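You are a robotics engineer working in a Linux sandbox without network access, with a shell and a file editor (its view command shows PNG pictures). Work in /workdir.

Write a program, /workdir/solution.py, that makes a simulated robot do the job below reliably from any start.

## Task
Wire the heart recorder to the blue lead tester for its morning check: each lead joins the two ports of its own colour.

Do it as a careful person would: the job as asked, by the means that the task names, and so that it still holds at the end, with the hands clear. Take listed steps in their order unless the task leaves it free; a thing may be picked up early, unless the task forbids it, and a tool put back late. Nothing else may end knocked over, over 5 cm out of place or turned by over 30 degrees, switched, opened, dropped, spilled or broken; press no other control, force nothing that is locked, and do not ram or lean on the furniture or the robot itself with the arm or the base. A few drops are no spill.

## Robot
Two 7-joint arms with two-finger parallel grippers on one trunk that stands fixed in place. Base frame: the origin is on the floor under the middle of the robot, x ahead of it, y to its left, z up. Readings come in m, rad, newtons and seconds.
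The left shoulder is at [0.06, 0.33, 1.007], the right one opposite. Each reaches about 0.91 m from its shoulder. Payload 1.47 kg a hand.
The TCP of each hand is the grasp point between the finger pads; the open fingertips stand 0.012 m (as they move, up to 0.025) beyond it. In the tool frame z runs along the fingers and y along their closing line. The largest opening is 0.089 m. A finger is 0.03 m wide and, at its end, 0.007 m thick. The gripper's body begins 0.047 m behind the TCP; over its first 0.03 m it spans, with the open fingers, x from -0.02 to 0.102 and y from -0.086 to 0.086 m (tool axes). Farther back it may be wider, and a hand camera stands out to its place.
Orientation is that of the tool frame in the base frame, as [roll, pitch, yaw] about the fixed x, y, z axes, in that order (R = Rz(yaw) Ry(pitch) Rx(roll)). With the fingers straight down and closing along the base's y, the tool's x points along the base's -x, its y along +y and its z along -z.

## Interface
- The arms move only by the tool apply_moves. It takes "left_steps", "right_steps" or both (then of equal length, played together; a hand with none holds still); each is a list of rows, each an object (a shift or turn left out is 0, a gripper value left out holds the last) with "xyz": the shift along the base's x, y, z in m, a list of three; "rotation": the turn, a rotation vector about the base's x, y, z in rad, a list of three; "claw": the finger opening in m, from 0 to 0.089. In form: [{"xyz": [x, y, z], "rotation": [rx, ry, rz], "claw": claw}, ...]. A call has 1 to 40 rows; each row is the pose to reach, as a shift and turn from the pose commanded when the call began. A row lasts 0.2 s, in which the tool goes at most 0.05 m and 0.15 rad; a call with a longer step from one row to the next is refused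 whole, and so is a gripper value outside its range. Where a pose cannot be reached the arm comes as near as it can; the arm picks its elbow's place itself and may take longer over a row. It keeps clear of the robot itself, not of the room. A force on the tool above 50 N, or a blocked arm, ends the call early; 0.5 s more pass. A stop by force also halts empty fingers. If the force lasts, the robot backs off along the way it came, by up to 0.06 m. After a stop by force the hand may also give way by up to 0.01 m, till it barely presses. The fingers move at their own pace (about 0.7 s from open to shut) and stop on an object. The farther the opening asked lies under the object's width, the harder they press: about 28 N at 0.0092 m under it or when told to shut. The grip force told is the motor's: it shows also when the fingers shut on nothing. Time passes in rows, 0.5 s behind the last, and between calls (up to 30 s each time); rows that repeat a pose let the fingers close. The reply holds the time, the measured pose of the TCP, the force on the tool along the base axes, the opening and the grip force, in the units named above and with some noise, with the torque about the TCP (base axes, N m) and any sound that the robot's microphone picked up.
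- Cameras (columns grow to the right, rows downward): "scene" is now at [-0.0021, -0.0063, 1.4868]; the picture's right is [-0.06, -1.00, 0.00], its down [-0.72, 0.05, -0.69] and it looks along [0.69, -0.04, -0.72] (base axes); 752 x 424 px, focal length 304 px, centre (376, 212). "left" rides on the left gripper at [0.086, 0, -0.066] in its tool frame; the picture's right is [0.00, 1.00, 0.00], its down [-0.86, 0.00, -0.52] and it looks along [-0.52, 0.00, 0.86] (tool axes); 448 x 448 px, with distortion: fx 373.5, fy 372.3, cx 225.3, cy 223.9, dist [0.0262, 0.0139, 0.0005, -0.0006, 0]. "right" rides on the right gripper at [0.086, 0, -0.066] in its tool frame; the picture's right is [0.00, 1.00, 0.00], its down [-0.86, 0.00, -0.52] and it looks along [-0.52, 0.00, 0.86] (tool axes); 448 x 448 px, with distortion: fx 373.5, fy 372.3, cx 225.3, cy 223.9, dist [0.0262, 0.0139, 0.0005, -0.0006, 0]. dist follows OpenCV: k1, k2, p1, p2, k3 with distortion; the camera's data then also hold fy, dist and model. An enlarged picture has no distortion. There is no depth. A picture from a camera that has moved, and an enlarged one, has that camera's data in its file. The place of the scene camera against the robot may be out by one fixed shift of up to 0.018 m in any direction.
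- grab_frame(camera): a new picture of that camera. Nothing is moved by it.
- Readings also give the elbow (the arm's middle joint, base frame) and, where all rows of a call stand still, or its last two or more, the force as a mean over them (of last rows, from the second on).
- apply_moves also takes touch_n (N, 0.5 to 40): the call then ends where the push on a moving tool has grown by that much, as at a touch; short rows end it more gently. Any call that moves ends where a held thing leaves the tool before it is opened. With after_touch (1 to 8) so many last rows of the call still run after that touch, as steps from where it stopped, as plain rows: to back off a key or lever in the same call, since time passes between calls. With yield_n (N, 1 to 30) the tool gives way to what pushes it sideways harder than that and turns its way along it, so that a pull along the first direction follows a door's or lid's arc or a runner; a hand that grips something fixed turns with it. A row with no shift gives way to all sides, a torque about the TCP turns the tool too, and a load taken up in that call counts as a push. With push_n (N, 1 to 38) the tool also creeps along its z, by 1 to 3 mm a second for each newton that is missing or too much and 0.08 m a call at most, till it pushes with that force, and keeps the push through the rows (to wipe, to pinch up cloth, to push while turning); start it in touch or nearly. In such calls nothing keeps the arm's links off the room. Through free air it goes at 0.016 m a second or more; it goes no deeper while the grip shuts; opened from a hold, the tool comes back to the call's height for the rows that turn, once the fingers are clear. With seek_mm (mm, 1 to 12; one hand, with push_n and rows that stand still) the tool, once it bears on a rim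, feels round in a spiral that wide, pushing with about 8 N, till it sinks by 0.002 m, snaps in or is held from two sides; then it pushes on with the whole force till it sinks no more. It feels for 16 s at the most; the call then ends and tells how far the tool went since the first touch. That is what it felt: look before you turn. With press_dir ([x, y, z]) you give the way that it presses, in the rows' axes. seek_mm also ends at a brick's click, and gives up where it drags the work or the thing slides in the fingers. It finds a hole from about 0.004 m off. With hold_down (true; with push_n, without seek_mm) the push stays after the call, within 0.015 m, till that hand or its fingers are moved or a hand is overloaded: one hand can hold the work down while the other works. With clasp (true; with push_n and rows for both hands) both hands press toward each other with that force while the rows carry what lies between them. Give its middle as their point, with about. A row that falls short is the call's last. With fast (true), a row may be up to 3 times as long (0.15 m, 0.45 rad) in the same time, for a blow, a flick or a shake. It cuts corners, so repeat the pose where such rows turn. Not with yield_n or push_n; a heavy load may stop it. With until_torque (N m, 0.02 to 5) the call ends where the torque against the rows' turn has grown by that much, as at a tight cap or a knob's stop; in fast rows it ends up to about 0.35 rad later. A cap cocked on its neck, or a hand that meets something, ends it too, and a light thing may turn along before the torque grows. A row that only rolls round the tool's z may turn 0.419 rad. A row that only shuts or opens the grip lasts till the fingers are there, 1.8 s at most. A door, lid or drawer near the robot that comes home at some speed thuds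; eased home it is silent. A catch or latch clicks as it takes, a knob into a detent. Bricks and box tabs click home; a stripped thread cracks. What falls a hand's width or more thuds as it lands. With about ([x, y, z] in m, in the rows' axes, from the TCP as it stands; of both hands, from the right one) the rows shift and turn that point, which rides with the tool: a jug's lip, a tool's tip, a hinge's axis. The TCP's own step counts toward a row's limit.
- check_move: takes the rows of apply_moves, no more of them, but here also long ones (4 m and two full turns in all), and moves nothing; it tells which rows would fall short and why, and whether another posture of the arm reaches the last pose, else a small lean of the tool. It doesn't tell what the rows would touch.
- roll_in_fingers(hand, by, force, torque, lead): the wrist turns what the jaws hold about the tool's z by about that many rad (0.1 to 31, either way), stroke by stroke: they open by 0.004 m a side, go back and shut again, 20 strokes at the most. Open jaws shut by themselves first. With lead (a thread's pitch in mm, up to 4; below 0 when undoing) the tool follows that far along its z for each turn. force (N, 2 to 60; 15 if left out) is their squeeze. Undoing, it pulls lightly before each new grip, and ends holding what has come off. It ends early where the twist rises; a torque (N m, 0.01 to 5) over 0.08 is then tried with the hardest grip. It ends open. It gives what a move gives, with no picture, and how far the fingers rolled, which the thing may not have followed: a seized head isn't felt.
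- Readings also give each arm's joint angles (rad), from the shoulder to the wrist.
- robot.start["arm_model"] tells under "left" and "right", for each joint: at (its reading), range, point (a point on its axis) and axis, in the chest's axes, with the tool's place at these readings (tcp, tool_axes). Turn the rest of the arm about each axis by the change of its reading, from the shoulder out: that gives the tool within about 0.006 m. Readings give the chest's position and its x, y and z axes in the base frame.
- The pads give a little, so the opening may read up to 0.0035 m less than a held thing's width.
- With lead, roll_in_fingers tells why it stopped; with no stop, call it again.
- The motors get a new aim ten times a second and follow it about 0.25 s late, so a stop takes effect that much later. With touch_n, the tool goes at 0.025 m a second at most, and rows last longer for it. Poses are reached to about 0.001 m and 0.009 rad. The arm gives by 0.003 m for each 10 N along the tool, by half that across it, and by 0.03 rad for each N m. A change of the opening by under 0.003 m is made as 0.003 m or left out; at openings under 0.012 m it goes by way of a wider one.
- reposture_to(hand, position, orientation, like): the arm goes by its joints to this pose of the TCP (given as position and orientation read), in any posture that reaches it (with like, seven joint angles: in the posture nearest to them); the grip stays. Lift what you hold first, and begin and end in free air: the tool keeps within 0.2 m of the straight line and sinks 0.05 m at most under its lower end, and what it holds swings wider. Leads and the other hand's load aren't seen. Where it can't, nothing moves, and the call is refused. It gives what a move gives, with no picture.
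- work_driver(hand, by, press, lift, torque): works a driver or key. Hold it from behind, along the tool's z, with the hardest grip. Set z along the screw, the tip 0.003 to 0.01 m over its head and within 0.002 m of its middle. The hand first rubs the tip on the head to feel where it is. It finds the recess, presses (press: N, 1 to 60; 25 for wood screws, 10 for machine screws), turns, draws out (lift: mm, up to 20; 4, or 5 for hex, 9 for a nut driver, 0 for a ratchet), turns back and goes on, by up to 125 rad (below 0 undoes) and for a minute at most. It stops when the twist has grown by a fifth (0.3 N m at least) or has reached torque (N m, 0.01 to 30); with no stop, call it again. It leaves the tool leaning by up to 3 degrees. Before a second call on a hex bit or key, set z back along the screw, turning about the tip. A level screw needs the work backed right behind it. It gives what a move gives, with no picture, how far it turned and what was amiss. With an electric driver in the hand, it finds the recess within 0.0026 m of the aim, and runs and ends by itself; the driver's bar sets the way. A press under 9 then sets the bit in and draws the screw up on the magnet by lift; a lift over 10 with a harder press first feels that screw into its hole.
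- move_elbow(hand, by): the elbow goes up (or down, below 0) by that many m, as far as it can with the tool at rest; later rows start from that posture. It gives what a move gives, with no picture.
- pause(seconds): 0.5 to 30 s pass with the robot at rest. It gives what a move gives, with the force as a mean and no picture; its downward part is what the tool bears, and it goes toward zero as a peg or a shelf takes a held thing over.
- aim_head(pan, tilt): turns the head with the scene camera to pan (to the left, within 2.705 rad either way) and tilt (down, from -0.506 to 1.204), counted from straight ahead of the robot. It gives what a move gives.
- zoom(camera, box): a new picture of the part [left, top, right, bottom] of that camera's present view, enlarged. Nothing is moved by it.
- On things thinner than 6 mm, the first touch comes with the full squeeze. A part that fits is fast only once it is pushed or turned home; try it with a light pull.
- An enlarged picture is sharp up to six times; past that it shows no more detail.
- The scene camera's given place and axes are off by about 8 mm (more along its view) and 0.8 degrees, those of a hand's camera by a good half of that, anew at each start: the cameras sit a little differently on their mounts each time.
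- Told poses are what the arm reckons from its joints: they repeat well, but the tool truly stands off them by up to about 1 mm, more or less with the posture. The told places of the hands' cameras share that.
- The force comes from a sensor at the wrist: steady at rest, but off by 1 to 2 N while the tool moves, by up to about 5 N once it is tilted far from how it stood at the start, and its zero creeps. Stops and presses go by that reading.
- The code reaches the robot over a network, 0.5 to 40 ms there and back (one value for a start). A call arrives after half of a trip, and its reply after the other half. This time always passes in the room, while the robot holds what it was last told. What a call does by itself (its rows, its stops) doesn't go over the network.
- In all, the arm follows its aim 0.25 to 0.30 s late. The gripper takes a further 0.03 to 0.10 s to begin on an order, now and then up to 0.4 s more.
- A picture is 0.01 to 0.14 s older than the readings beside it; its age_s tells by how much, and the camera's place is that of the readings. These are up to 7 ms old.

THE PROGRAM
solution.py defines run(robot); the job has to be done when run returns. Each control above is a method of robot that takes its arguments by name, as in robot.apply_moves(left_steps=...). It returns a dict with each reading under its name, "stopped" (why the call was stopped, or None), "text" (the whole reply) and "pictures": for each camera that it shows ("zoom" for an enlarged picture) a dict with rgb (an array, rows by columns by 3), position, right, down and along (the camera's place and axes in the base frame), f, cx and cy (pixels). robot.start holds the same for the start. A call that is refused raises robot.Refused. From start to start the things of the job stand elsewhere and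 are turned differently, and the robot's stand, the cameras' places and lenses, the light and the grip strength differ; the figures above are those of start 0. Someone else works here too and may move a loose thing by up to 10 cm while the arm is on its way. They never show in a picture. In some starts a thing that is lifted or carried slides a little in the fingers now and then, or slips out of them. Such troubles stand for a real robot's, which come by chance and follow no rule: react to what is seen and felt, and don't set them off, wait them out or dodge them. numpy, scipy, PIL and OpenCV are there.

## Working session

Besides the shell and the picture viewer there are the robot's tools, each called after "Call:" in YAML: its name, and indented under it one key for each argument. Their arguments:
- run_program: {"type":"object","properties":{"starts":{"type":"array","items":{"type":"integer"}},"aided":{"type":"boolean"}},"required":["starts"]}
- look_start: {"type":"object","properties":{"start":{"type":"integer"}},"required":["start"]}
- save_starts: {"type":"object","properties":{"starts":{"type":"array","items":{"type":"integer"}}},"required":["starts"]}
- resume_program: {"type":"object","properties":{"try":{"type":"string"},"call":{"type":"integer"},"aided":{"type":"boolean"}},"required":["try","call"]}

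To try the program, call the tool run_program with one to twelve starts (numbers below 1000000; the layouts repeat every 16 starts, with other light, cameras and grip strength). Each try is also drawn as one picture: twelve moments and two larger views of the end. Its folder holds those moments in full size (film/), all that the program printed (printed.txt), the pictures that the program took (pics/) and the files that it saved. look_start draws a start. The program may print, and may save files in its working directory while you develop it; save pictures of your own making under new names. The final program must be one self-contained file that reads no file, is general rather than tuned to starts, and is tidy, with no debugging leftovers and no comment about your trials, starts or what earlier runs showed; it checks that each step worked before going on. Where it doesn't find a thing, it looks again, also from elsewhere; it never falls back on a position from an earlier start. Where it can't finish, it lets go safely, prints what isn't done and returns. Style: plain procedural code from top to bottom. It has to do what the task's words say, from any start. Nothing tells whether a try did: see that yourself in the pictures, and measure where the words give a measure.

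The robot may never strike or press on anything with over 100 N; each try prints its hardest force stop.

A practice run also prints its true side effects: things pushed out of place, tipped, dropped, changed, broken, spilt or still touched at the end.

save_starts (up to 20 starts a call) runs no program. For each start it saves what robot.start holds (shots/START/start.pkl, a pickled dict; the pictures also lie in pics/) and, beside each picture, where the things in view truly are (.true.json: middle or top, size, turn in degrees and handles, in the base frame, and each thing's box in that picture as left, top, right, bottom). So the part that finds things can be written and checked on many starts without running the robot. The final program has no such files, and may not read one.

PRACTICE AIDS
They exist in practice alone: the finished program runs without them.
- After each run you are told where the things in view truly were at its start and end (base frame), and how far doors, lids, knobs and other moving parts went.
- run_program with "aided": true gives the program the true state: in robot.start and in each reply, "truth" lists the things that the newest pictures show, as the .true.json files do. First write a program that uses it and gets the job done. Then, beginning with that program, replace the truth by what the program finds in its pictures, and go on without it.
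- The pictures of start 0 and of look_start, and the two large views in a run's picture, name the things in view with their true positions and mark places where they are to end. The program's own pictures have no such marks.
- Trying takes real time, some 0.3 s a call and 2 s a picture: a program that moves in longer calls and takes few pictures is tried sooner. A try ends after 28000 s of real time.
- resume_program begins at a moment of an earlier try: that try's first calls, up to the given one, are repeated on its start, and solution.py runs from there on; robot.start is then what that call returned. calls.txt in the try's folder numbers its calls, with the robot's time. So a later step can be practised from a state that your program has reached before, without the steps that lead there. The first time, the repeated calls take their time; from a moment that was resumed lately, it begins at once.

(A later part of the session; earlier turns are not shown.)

```bash
cd /workdir/dev; cat e5.py; cat ../runs/007_start0/printed.txt | cut -c1-220 | head -60
```

```text
def run(robot):
    init(robot)
    a=rz(2)@np.array([1,0,0])
    hole=np.array([0.693,0.0895,0.782])
    for i in range(22):
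        r=rel('right',-0.0015*a,n=1,hold=2)
        if i%7==6:
            r=zoom_at('right',hole,60); tr(r,'white plug','recorder')
rel [-0.0015 -0.0001 -0.    ] right t 43.0 p [0.6609, 0.0906, 0.8038] o [3.14, -0.679, 0.035] F [-19.0, -5.6, 2.8] [-18.94, -5.63, 2.64] T [-0.16, 0.4, -0.21] gap 0.0125 27.8 stop None
rel [-0.0015 -0.0001 -0.    ] right t 44.2 p [0.6609, 0.0904, 0.8038] o [-3.141, -0.683, 0.035] F [-14.3, -3.7, 0.3] [-13.97, -3.75, 0.13] T [-0.13, 0.32, -0.16] gap 0.0125 28.1 stop None
rel [-0.0015 -0.0001 -0.    ] right t 45.4 p [0.6609, 0.0904, 0.8037] o [-3.14, -0.684, 0.033] F [-12.3, -3.3, 0.5] [-12.31, -3.36, 0.54] T [-0.12, 0.3, -0.14] gap 0.0125 28.0 stop None
rel [-0.0015 -0.0001 -0.    ] right t 46.5 p [0.6608, 0.0904, 0.8037] o [-3.138, -0.689, 0.033] F [-7.7, -1.7, -0.6] [-7.8, -1.8, -0.58] T [-0.09, 0.22, -0.12] gap 0.0125 28.3 stop None
rel [-0.0015 -0.0001 -0.    ] right t 47.7 p [0.6608, 0.0904, 0.8038] o [-3.138, -0.691, 0.033] F [-5.3, -0.8, -1.2] [-5.39, -0.94, -1.28] T [-0.08, 0.19, -0.1] gap 0.0125 27.7 stop None
rel [-0.0015 -0.0001 -0.    ] right t 48.9 p [0.6609, 0.0899, 0.8047] o [-3.138, -0.694, 0.033] F [-2.3, -0.2, -2.8] [-2.17, -0.23, -2.76] T [-0.07, 0.15, -0.07] gap 0.0125 28.1 stop None
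rel [-0.0015 -0.0001 -0.    ] right t 50.0 p [0.6608, 0.0898, 0.805] o [-3.136, -0.698, 0.033] F [-0.8, -0.1, -2.8] [-0.77, -0.08, -2.85] T [-0.04, 0.08, -0.04] gap 0.0125 28.5 stop None
   TRUTH [('white plug', [0.676, 0.09, 0.782], -85.0, 90), ('heart recorder', [0.815, 0.031, 0.783], -88.0, 0)]
rel [-0.0015 -0.0001 -0.    ] right t 51.2 p [0.6605, 0.0897, 0.8062] o [-3.135, -0.704, 0.034] F [3.3, 0.8, -3.1] [3.48, 0.64, -3.11] T [-0.05, 0.0, -0.04] gap 0.0122 27.3 stop None
rel [-0.0015 -0.0001 -0.    ] right t 52.4 p [0.6604, 0.0896, 0.8063] o [-3.135, -0.705, 0.033] F [5.8, 1.5, -3.8] [5.83, 1.53, -3.78] T [0.0, -0.04, 0.0] gap 0.0122 28.0 stop None
rel [-0.0015 -0.0001 -0.    ] right t 53.5 p [0.6602, 0.0894, 0.8065] o [-3.133, -0.71, 0.031] F [9.9, 3.3, -4.8] [10.09, 3.13, -4.99] T [0.02, -0.13, 0.0] gap 0.0122 28.0 stop None
rel [-0.0015 -0.0001 -0.    ] right t 54.7 p [0.6595, 0.0889, 0.8066] o [-3.133, -0.712, 0.031] F [11.1, 3.5, -5.1] [10.97, 3.48, -4.99] T [0.04, -0.19, 0.02] gap 0.0125 28.0 stop None
rel [-0.0015 -0.0001 -0.    ] right t 55.8 p [0.6585, 0.0885, 0.8071] o [-3.133, -0.712, 0.029] F [11.6, 3.6, -4.2] [11.47, 3.54, -4.37] T [0.04, -0.16, 0.01] gap 0.0125 27.8 stop None
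rel [-0.0015 -0.0001 -0.    ] right t 57.0 p [0.6585, 0.0885, 0.8071] o [-3.133, -0.713, 0.03] F [13.0, 3.5, -5.2] [13.25, 3.57, -5.18] T [0.06, -0.26, 0.04] gap 0.0125 28.2 stop None
rel [-0.0015 -0.0001 -0.    ] right t 58.2 p [0.6491, 0.0891, 0.8063] o [-3.136, -0.702, 0.033] F [0.1, 0.4, -0.3] [0.17, 0.17, -0.25] T [-0.05, -0.01, -0.04] gap 0.0125 28.2 stop None
   TRUTH [('white plug', [0.665, 0.09, 0.782], -125.0, 85), ('heart recorder', [0.815, 0.031, 0.783], -88.0, 0)]
rel [-0.0015 -0.0001 -0.    ] right t 59.3 p [0.6483, 0.0893, 0.8062] o [-3.136, -0.702, 0.033] F [0.4, 0.3, -0.4] [0.29, 0.38, -0.27] T [-0.03, 0.01, -0.03] gap 0.0125 27.7 stop None
rel [-0.0015 -0.0001 -0.    ] right t 60.5 p [0.6469, 0.0895, 0.806] o [-3.136, -0.702, 0.033] F [0.4, 0.2, -0.4] [0.36, 0.35, -0.25] T [-0.02, 0.02, -0.02] gap 0.0125 27.9 stop None
rel [-0.0015 -0.0001 -0.    ] right t 61.7 p [0.645, 0.0894, 0.806] o [-3.136, -0.702, 0.033] F [0.3, 0.4, -0.3] [0.45, 0.4, -0.25] T [-0.04, 0.0, -0.04] gap 0.0125 27.7 stop None
rel [-0.0015 -0.0001 -0.    ] right t 62.8 p [0.644, 0.0893, 0.8059] o [-3.136, -0.702, 0.033] F [0.1, 0.6, -0.3] [0.29, 0.51, -0.22] T [-0.06, -0.02, -0.07] gap 0.0125 27.6 stop None
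rel [-0.0015 -0.0001 -0.    ] right t 64.0 p [0.6419, 0.0886, 0.8059] o [-3.136, -0.702, 0.033] F [0.3, 0.7, -0.2] [0.19, 0.53, -0.09] T [-0.06, 0.02, -0.07] gap 0.0125 28.4 stop None
rel [-0.0015 -0.0001 -0.    ] right t 65.2 p [0.641, 0.0888, 0.806] o [-3.136, -0.702, 0.033] F [0.1, 0.3, -0.2] [0.34, 0.3, -0.17] T [-0.02, -0.01, -0.04] gap 0.0125 27.7 stop None
rel [-0.0015 -0.0001 -0.    ] right t 66.3 p [0.6389, 0.0889, 0.8061] o [-3.136, -0.702, 0.033] F [0.4, 0.6, -0.3] [0.28, 0.45, -0.26] T [-0.06, 0.02, -0.06] gap 0.0125 28.3 stop None
   TRUTH [('white plug', [0.655, 0.09, 0.782], -125.0, 85), ('heart recorder', [0.815, 0.031, 0.783], -88.0, 0)]
rel [-0.0015 -0.0001 -0.    ] right t 67.5 p [0.6379, 0.0888, 0.8058] o [-3.136, -0.702, 0.033] F [0.3, 0.6, -0.2] [0.28, 0.45, -0.17] T [-0.06, 0.03, -0.07] gap 0.0125 28.1 stop None
```

```bash
cd /workdir/dev; cat e3.py e4.py e6.py | cut -c1-170; for r in 005 006 008; do echo == $r; cut -c1-200 ../runs/${r}_start0/printed.txt | sed 's/ right t / /; s/T \[[^]]*\]//; s/ o \[[^]]*\]//' | grep -v TRUTH | head -24; done
```

```text
def run(robot):
    init(robot)
    a=rz(2)@np.array([1,0,0])
    hole=np.array([0.693,0.0895,0.782])
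    rel('right',-0.003*a,hold=1)
    rel('right',[0,0.0025,0],hold=2)
    zoom_at('right',hole,60)
    for i in range(12):
        r=rel('right',0.002*a,n=1,hold=2)
        if i%4==3:
            r=zoom_at('right',hole,60); print([(t['name'],t['centre'],t['yaw'],t['tilt']) for t in truth(r,'white plug')+truth(r,'recorder')])
        if np.linalg.norm(S['r']['right_force'])>35: break
def run(robot):
    init(robot)
    a=rz(2)@np.array([1,0,0])
    hole=np.array([0.693,0.0895,0.782])
    rel('right',0.002*a,hold=1)
    rel('right',[0,0,0],n=5,push_n=30,seek_mm=3,press_dir=list(a))
    print(S['r']['text'])
    r=zoom_at('right',hole,60); tr(r,'white plug','recorder')
    rel('right',[0,0,0],n=3)
    rel('right',[0,0,0],n=3,claw=0.025)
    r=zoom_at('right',hole,60); tr(r,'white plug','recorder')
    rel('right',[-0.03,0,0.04],n=3)
    r=zoom_at('right',hole,100); tr(r,'white plug','recorder')
    r=zoom_at('left',hole,45)
def step(d):
    S['r']=S['robot'].apply_moves(right_steps=[{'xyz':list(d)}]*3)
    r=S['r']; return r['right_position'][0], np.round(r['right_mean force'],1)
def run(robot):
    init(robot)
    a=rz(2)@np.array([1,0,0])
    hole=np.array([0.693,0.0895,0.782])
    rel('right',[0,0.0002,0],hold=1)
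    for F in (5.2,7,9,12,16):
        print('== F',F)
        log=[];n=0
        while n<30:
            x,f=step(0.001*a); n+=1; log.append((x,*f.tolist()))
            if -f[0]>F: break
        print('in',' '.join('%.1f:%.1f,%.1f,%.1f'%((l[0]-0.65)*1000,*l[1:]) for l in log))
        r=zoom_at('right',hole-0.004*a,45); tr(r,'white plug','recorder')
        log=[]
        while len(log)<30:
            x,f=step(-0.0015*a); log.append((x,*f.tolist()))
            if x<0.6495 and abs(f[0])<1: break
        print('out',' '.join('%.1f:%.1f,%.1f,%.1f'%((l[0]-0.65)*1000,*l[1:]) for l in log))
== 005
rel [-0.003  -0.0001 -0.    ] 26.7 p [0.6467, 0.0868, 0.8065] F [0.2, 0.3, -0.5] None  gap 0.0125 27.6 stop None
rel [0.     0.0025 0.    ] 27.9 p [0.6468, 0.0893, 0.8062] F [0.6, 0.2, -0.4] [0.28, 0.15, -0.41]  gap 0.0125 27.5 stop None
rel [0.002  0.0001 0.    ] 29.1 p [0.6487, 0.0892, 0.8062] F [0.1, 0.2, -0.3] [0.05, 0.36, -0.3]  gap 0.0125 28.0 stop None
rel [0.002  0.0001 0.    ] 30.2 p [0.6508, 0.0899, 0.8062] F [-0.3, 0.0, -0.8] [-0.17, 0.13, -0.48]  gap 0.0125 28.2 stop None
rel [0.002  0.0001 0.    ] 31.4 p [0.6523, 0.0897, 0.806] F [-1.5, -0.5, -0.5] [-1.49, -0.5, -0.4]  gap 0.0125 28.0 stop None
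rel [0.002  0.0001 0.    ] 32.6 p [0.653, 0.0897, 0.8058] F [-3.4, -0.8, 0.1] [-3.42, -0.71, 0.22]  gap 0.0125 28.1 stop None
[('white plug', [0.671, 0.09, 0.782], -93.0, 90), ('white plug', [0.579, -0.241, 0.746], 170.0, 90), ('heart recorder', [0.815, 0.031, 0.783], -88.0, 0)]
rel [0.002  0.0001 0.    ] 33.7 p [0.654, 0.0901, 0.806] F [-5.9, -1.9, 1.3] [-5.9, -2.12, 1.1]  gap 0.0125 28.1 stop None
rel [0.002  0.0001 0.    ] 34.9 p [0.6569, 0.0901, 0.8061] F [-4.8, -2.3, 0.6] [-4.66, -2.15, 0.53]  gap 0.0125 28.1 stop None
rel [0.002  0.0001 0.    ] 36.1 p [0.6576, 0.0902, 0.8059] F [-7.9, -3.5, 1.5] [-7.83, -3.52, 1.45]  gap 0.0125 28.0 stop None
rel [0.002  0.0001 0.    ] 37.2 p [0.6581, 0.0906, 0.8049] F [-9.8, -3.8, 1.4] [-9.78, -3.84, 1.48]  gap 0.0125 27.9 stop None
[('white plug', [0.675, 0.091, 0.781], -72.0, 91), ('white plug', [0.579, -0.241, 0.746], 171.0, 90), ('heart recorder', [0.815, 0.031, 0.783], -88.0, 0)]
rel [0.002  0.0001 0.    ] 38.4 p [0.6583, 0.0906, 0.8048] F [-12.3, -4.1, 1.7] [-12.23, -3.89, 1.92]  gap 0.0125 27.8 stop None
rel [0.002  0.0001 0.    ] 39.6 p [0.6586, 0.0909, 0.8045] F [-17.0, -5.8, 3.4] [-17.04, -5.96, 3.43]  gap 0.0125 27.9 stop None
rel [0.002  0.0001 0.    ] 40.7 p [0.6593, 0.0911, 0.8043] F [-20.4, -6.6, 3.3] [-20.38, -6.58, 3.23]  gap 0.0125 28.0 stop None
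rel [0.002  0.0001 0.    ] 41.9 p [0.661, 0.091, 0.8037] F [-20.9, -7.0, 3.3] [-20.76, -6.81, 3.15]  gap 0.0125 27.3 stop None
[('white plug', [0.676, 0.091, 0.781], -61.0, 93), ('white plug', [0.579, -0.241, 0.746], 171.0, 90), ('heart recorder', [0.815, 0.031, 0.783], -88.0, 0)]
== 006
rel [0.002  0.0001 0.    ] 28.9 p [0.6488, 0.0893, 0.8061] F [-0.1, 0.5, -0.4] None  gap 0.0125 27.6 stop None
rel [0. 0. 0.] 33.1 p [0.6775, 0.0946, 0.8062] F [-0.3, 0.3, -0.6] [-11.28, -1.06, 0.64]  gap 0.0122 28.1 stop stopped in row 5 (right hand): the 
     ['the right tool went since the first touch: [0.0231, 0.0049, 0.0002]', 'stops so far: 1, the hardest at 50 N', 'stopped in row 5 (right hand): the force on the tool passed its limit at 50 N (the
time_s: 33.1
left_position: [0.4311, 0.1679, 0.9284]
left_orientation: [3.14, 0.445, 2.833]
left_force: [0.2, 0.0, -0.1]
left_mean force: [0.11, -0.21, 0.0]
left_ft_torque: [0.0, 0.03, 0.0]
left_finger_gap: 0.089
left_gripper_force: 0.1
left_joint angles: [0.812, -0.454, -0.429, 2.723, -0.531, 0.438, -2.632]
left_elbow: [0.0169, 0.4069, 1.291]
right_position: [0.6775, 0.0946, 0.8062]
right_orientation: [3.112, -0.55, 0.029]
right_force: [-0.3, 0.3, -0.6]
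right_mean force: [-11.28, -1.06, 0.64]
right_ft_torque: [-0.04, 0.02, -0.04]
right_finger_gap: 0.0122
right_gripper_force: 28.1
right_joint angles: [1.08, 1.018, -0.6, 1.33, 0.195, 0.503, 0.66]
right_elbow: [0.2141, -0.104, 1.1241]
right joints allow a turn about the tool's z of: [2.793, -4.363]
the right tool went since the first touch: [0.0231, 0.0049, 0.0002]
== 008
rel [0.     0.0002 0.    ] 28.9 p [0.6468, 0.0891, 0.8064] F [0.2, 0.3, -0.5] None  gap 0.0125 28.1 stop None
== F 5.2
in -2.2:0.3,0.2,-0.4 -1.3:0.1,0.2,-0.4 -0.1:0.1,0.2,-0.4 0.8:-0.2,0.1,-0.4 1.8:-0.5,-0.3,-0.3 2.2:-1.6,-0.4,-0.1 2.4:-2.4,-0.2,-0.2 3.4:-3.6,-0.6,0.2 3.7:-4.7,-0.9,0.5 4.2:-5.8,-1.2,0.9
out 4.2:-2.9,-0.3,-0.2 4.1:-0.6,0.4,-0.8 2.1:0.1,0.0,-0.4 1.0:0.3,0.3,-0.2 -1.0:0.3,0.3,-0.3
== F 7
in 0.1:0.3,0.2,-0.4 0.9:0.2,0.3,-0.4 1.9:-0.6,0.0,0.1 2.3:-1.8,0.0,0.1 3.0:-3.4,-0.3,0.1 3.4:-4.4,-0.5,0.4 4.1:-5.7,-0.9,0.9 4.3:-6.7,-1.2,1.3 6.6:-3.8,-0.4,0.4 6.6:-4.7,-0.8,0.8 7.1:-5.9,-1.4,1.2 7.7
out 7.6:-4.8,-1.2,0.6 7.6:-2.1,1.1,-0.4 7.6:1.9,2.9,-1.4 7.6:3.4,2.7,-1.8 5.8:4.1,3.0,-1.8 4.9:4.5,3.4,-2.0 0.3:-0.1,0.6,0.5 -0.3:0.3,0.3,-0.2 -2.4:0.2,0.4,-0.1
== F 9
in -1.4:0.3,0.5,-0.3 -0.3:0.1,0.3,-0.3 0.5:0.1,0.3,-0.1 1.3:-0.1,0.8,-0.3 2.0:-1.0,-0.0,0.0 2.6:-2.2,-0.3,0.2 3.5:-3.6,-0.7,0.4 3.7:-4.6,-1.1,0.8 4.3:-5.7,-1.5,1.2 4.5:-6.6,-1.8,1.5 6.6:-3.9,-1.0,0.5 
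out 8.0:-5.3,-0.7,-0.2 8.0:-3.0,0.1,-0.9 7.9:0.4,2.0,-2.2 7.7:2.4,3.2,-2.3 7.6:6.5,4.8,-3.3 7.5:8.7,5.6,-4.1 7.4:10.1,6.0,-3.8 6.9:12.0,5.9,-4.3 5.9:12.8,5.2,-4.3 5.3:13.2,4.9,-4.0 -3.5:1.4,0.5,-0.3 -
== F 12
in -3.9:0.4,0.4,-0.2 -3.9:0.2,0.3,-0.4 -3.1:0.3,0.3,-0.2 -2.8:-2.1,-0.2,0.5 -2.8:-4.6,-0.9,1.0 -2.7:-6.4,-1.3,1.4 -2.4:-8.5,-1.8,1.8 -2.3:-9.5,-1.4,1.5 -2.2:-11.5,-1.8,1.8 -2.2:-12.9,-1.9,1.5
out -2.2:-11.1,-1.5,1.0 0.9:-2.8,0.7,0.0 0.0:0.2,1.1,-0.5 -0.7:0.3,0.4,0.0
== F 16
in -0.7:0.3,0.4,0.1 0.4:-0.9,0.2,-0.0 0.8:-2.3,0.0,0.3 1.4:-3.6,-0.3,0.6 1.7:-4.6,-0.7,0.9 2.4:-6.0,-1.1,1.3 4.0:-4.2,-0.5,0.6 5.2:-4.7,-0.9,0.9 5.7:-6.1,-1.3,1.4 5.5:-7.3,-1.7,1.8 5.8:-8.4,-1.9,1.9 6
out 7.5:-13.8,-2.4,1.7 7.4:-11.5,-1.7,1.1 7.3:-7.1,-0.5,-0.2 7.3:-4.9,0.2,-0.9 7.1:-1.7,1.8,-1.5 7.0:0.2,2.5,-2.0 7.0:3.8,3.7,-2.6 6.9:6.5,5.0,-3.6 6.7:9.4,6.0,-3.7 6.4:11.5,6.7,-4.2 5.3:11.4,5.9,-3.9
```

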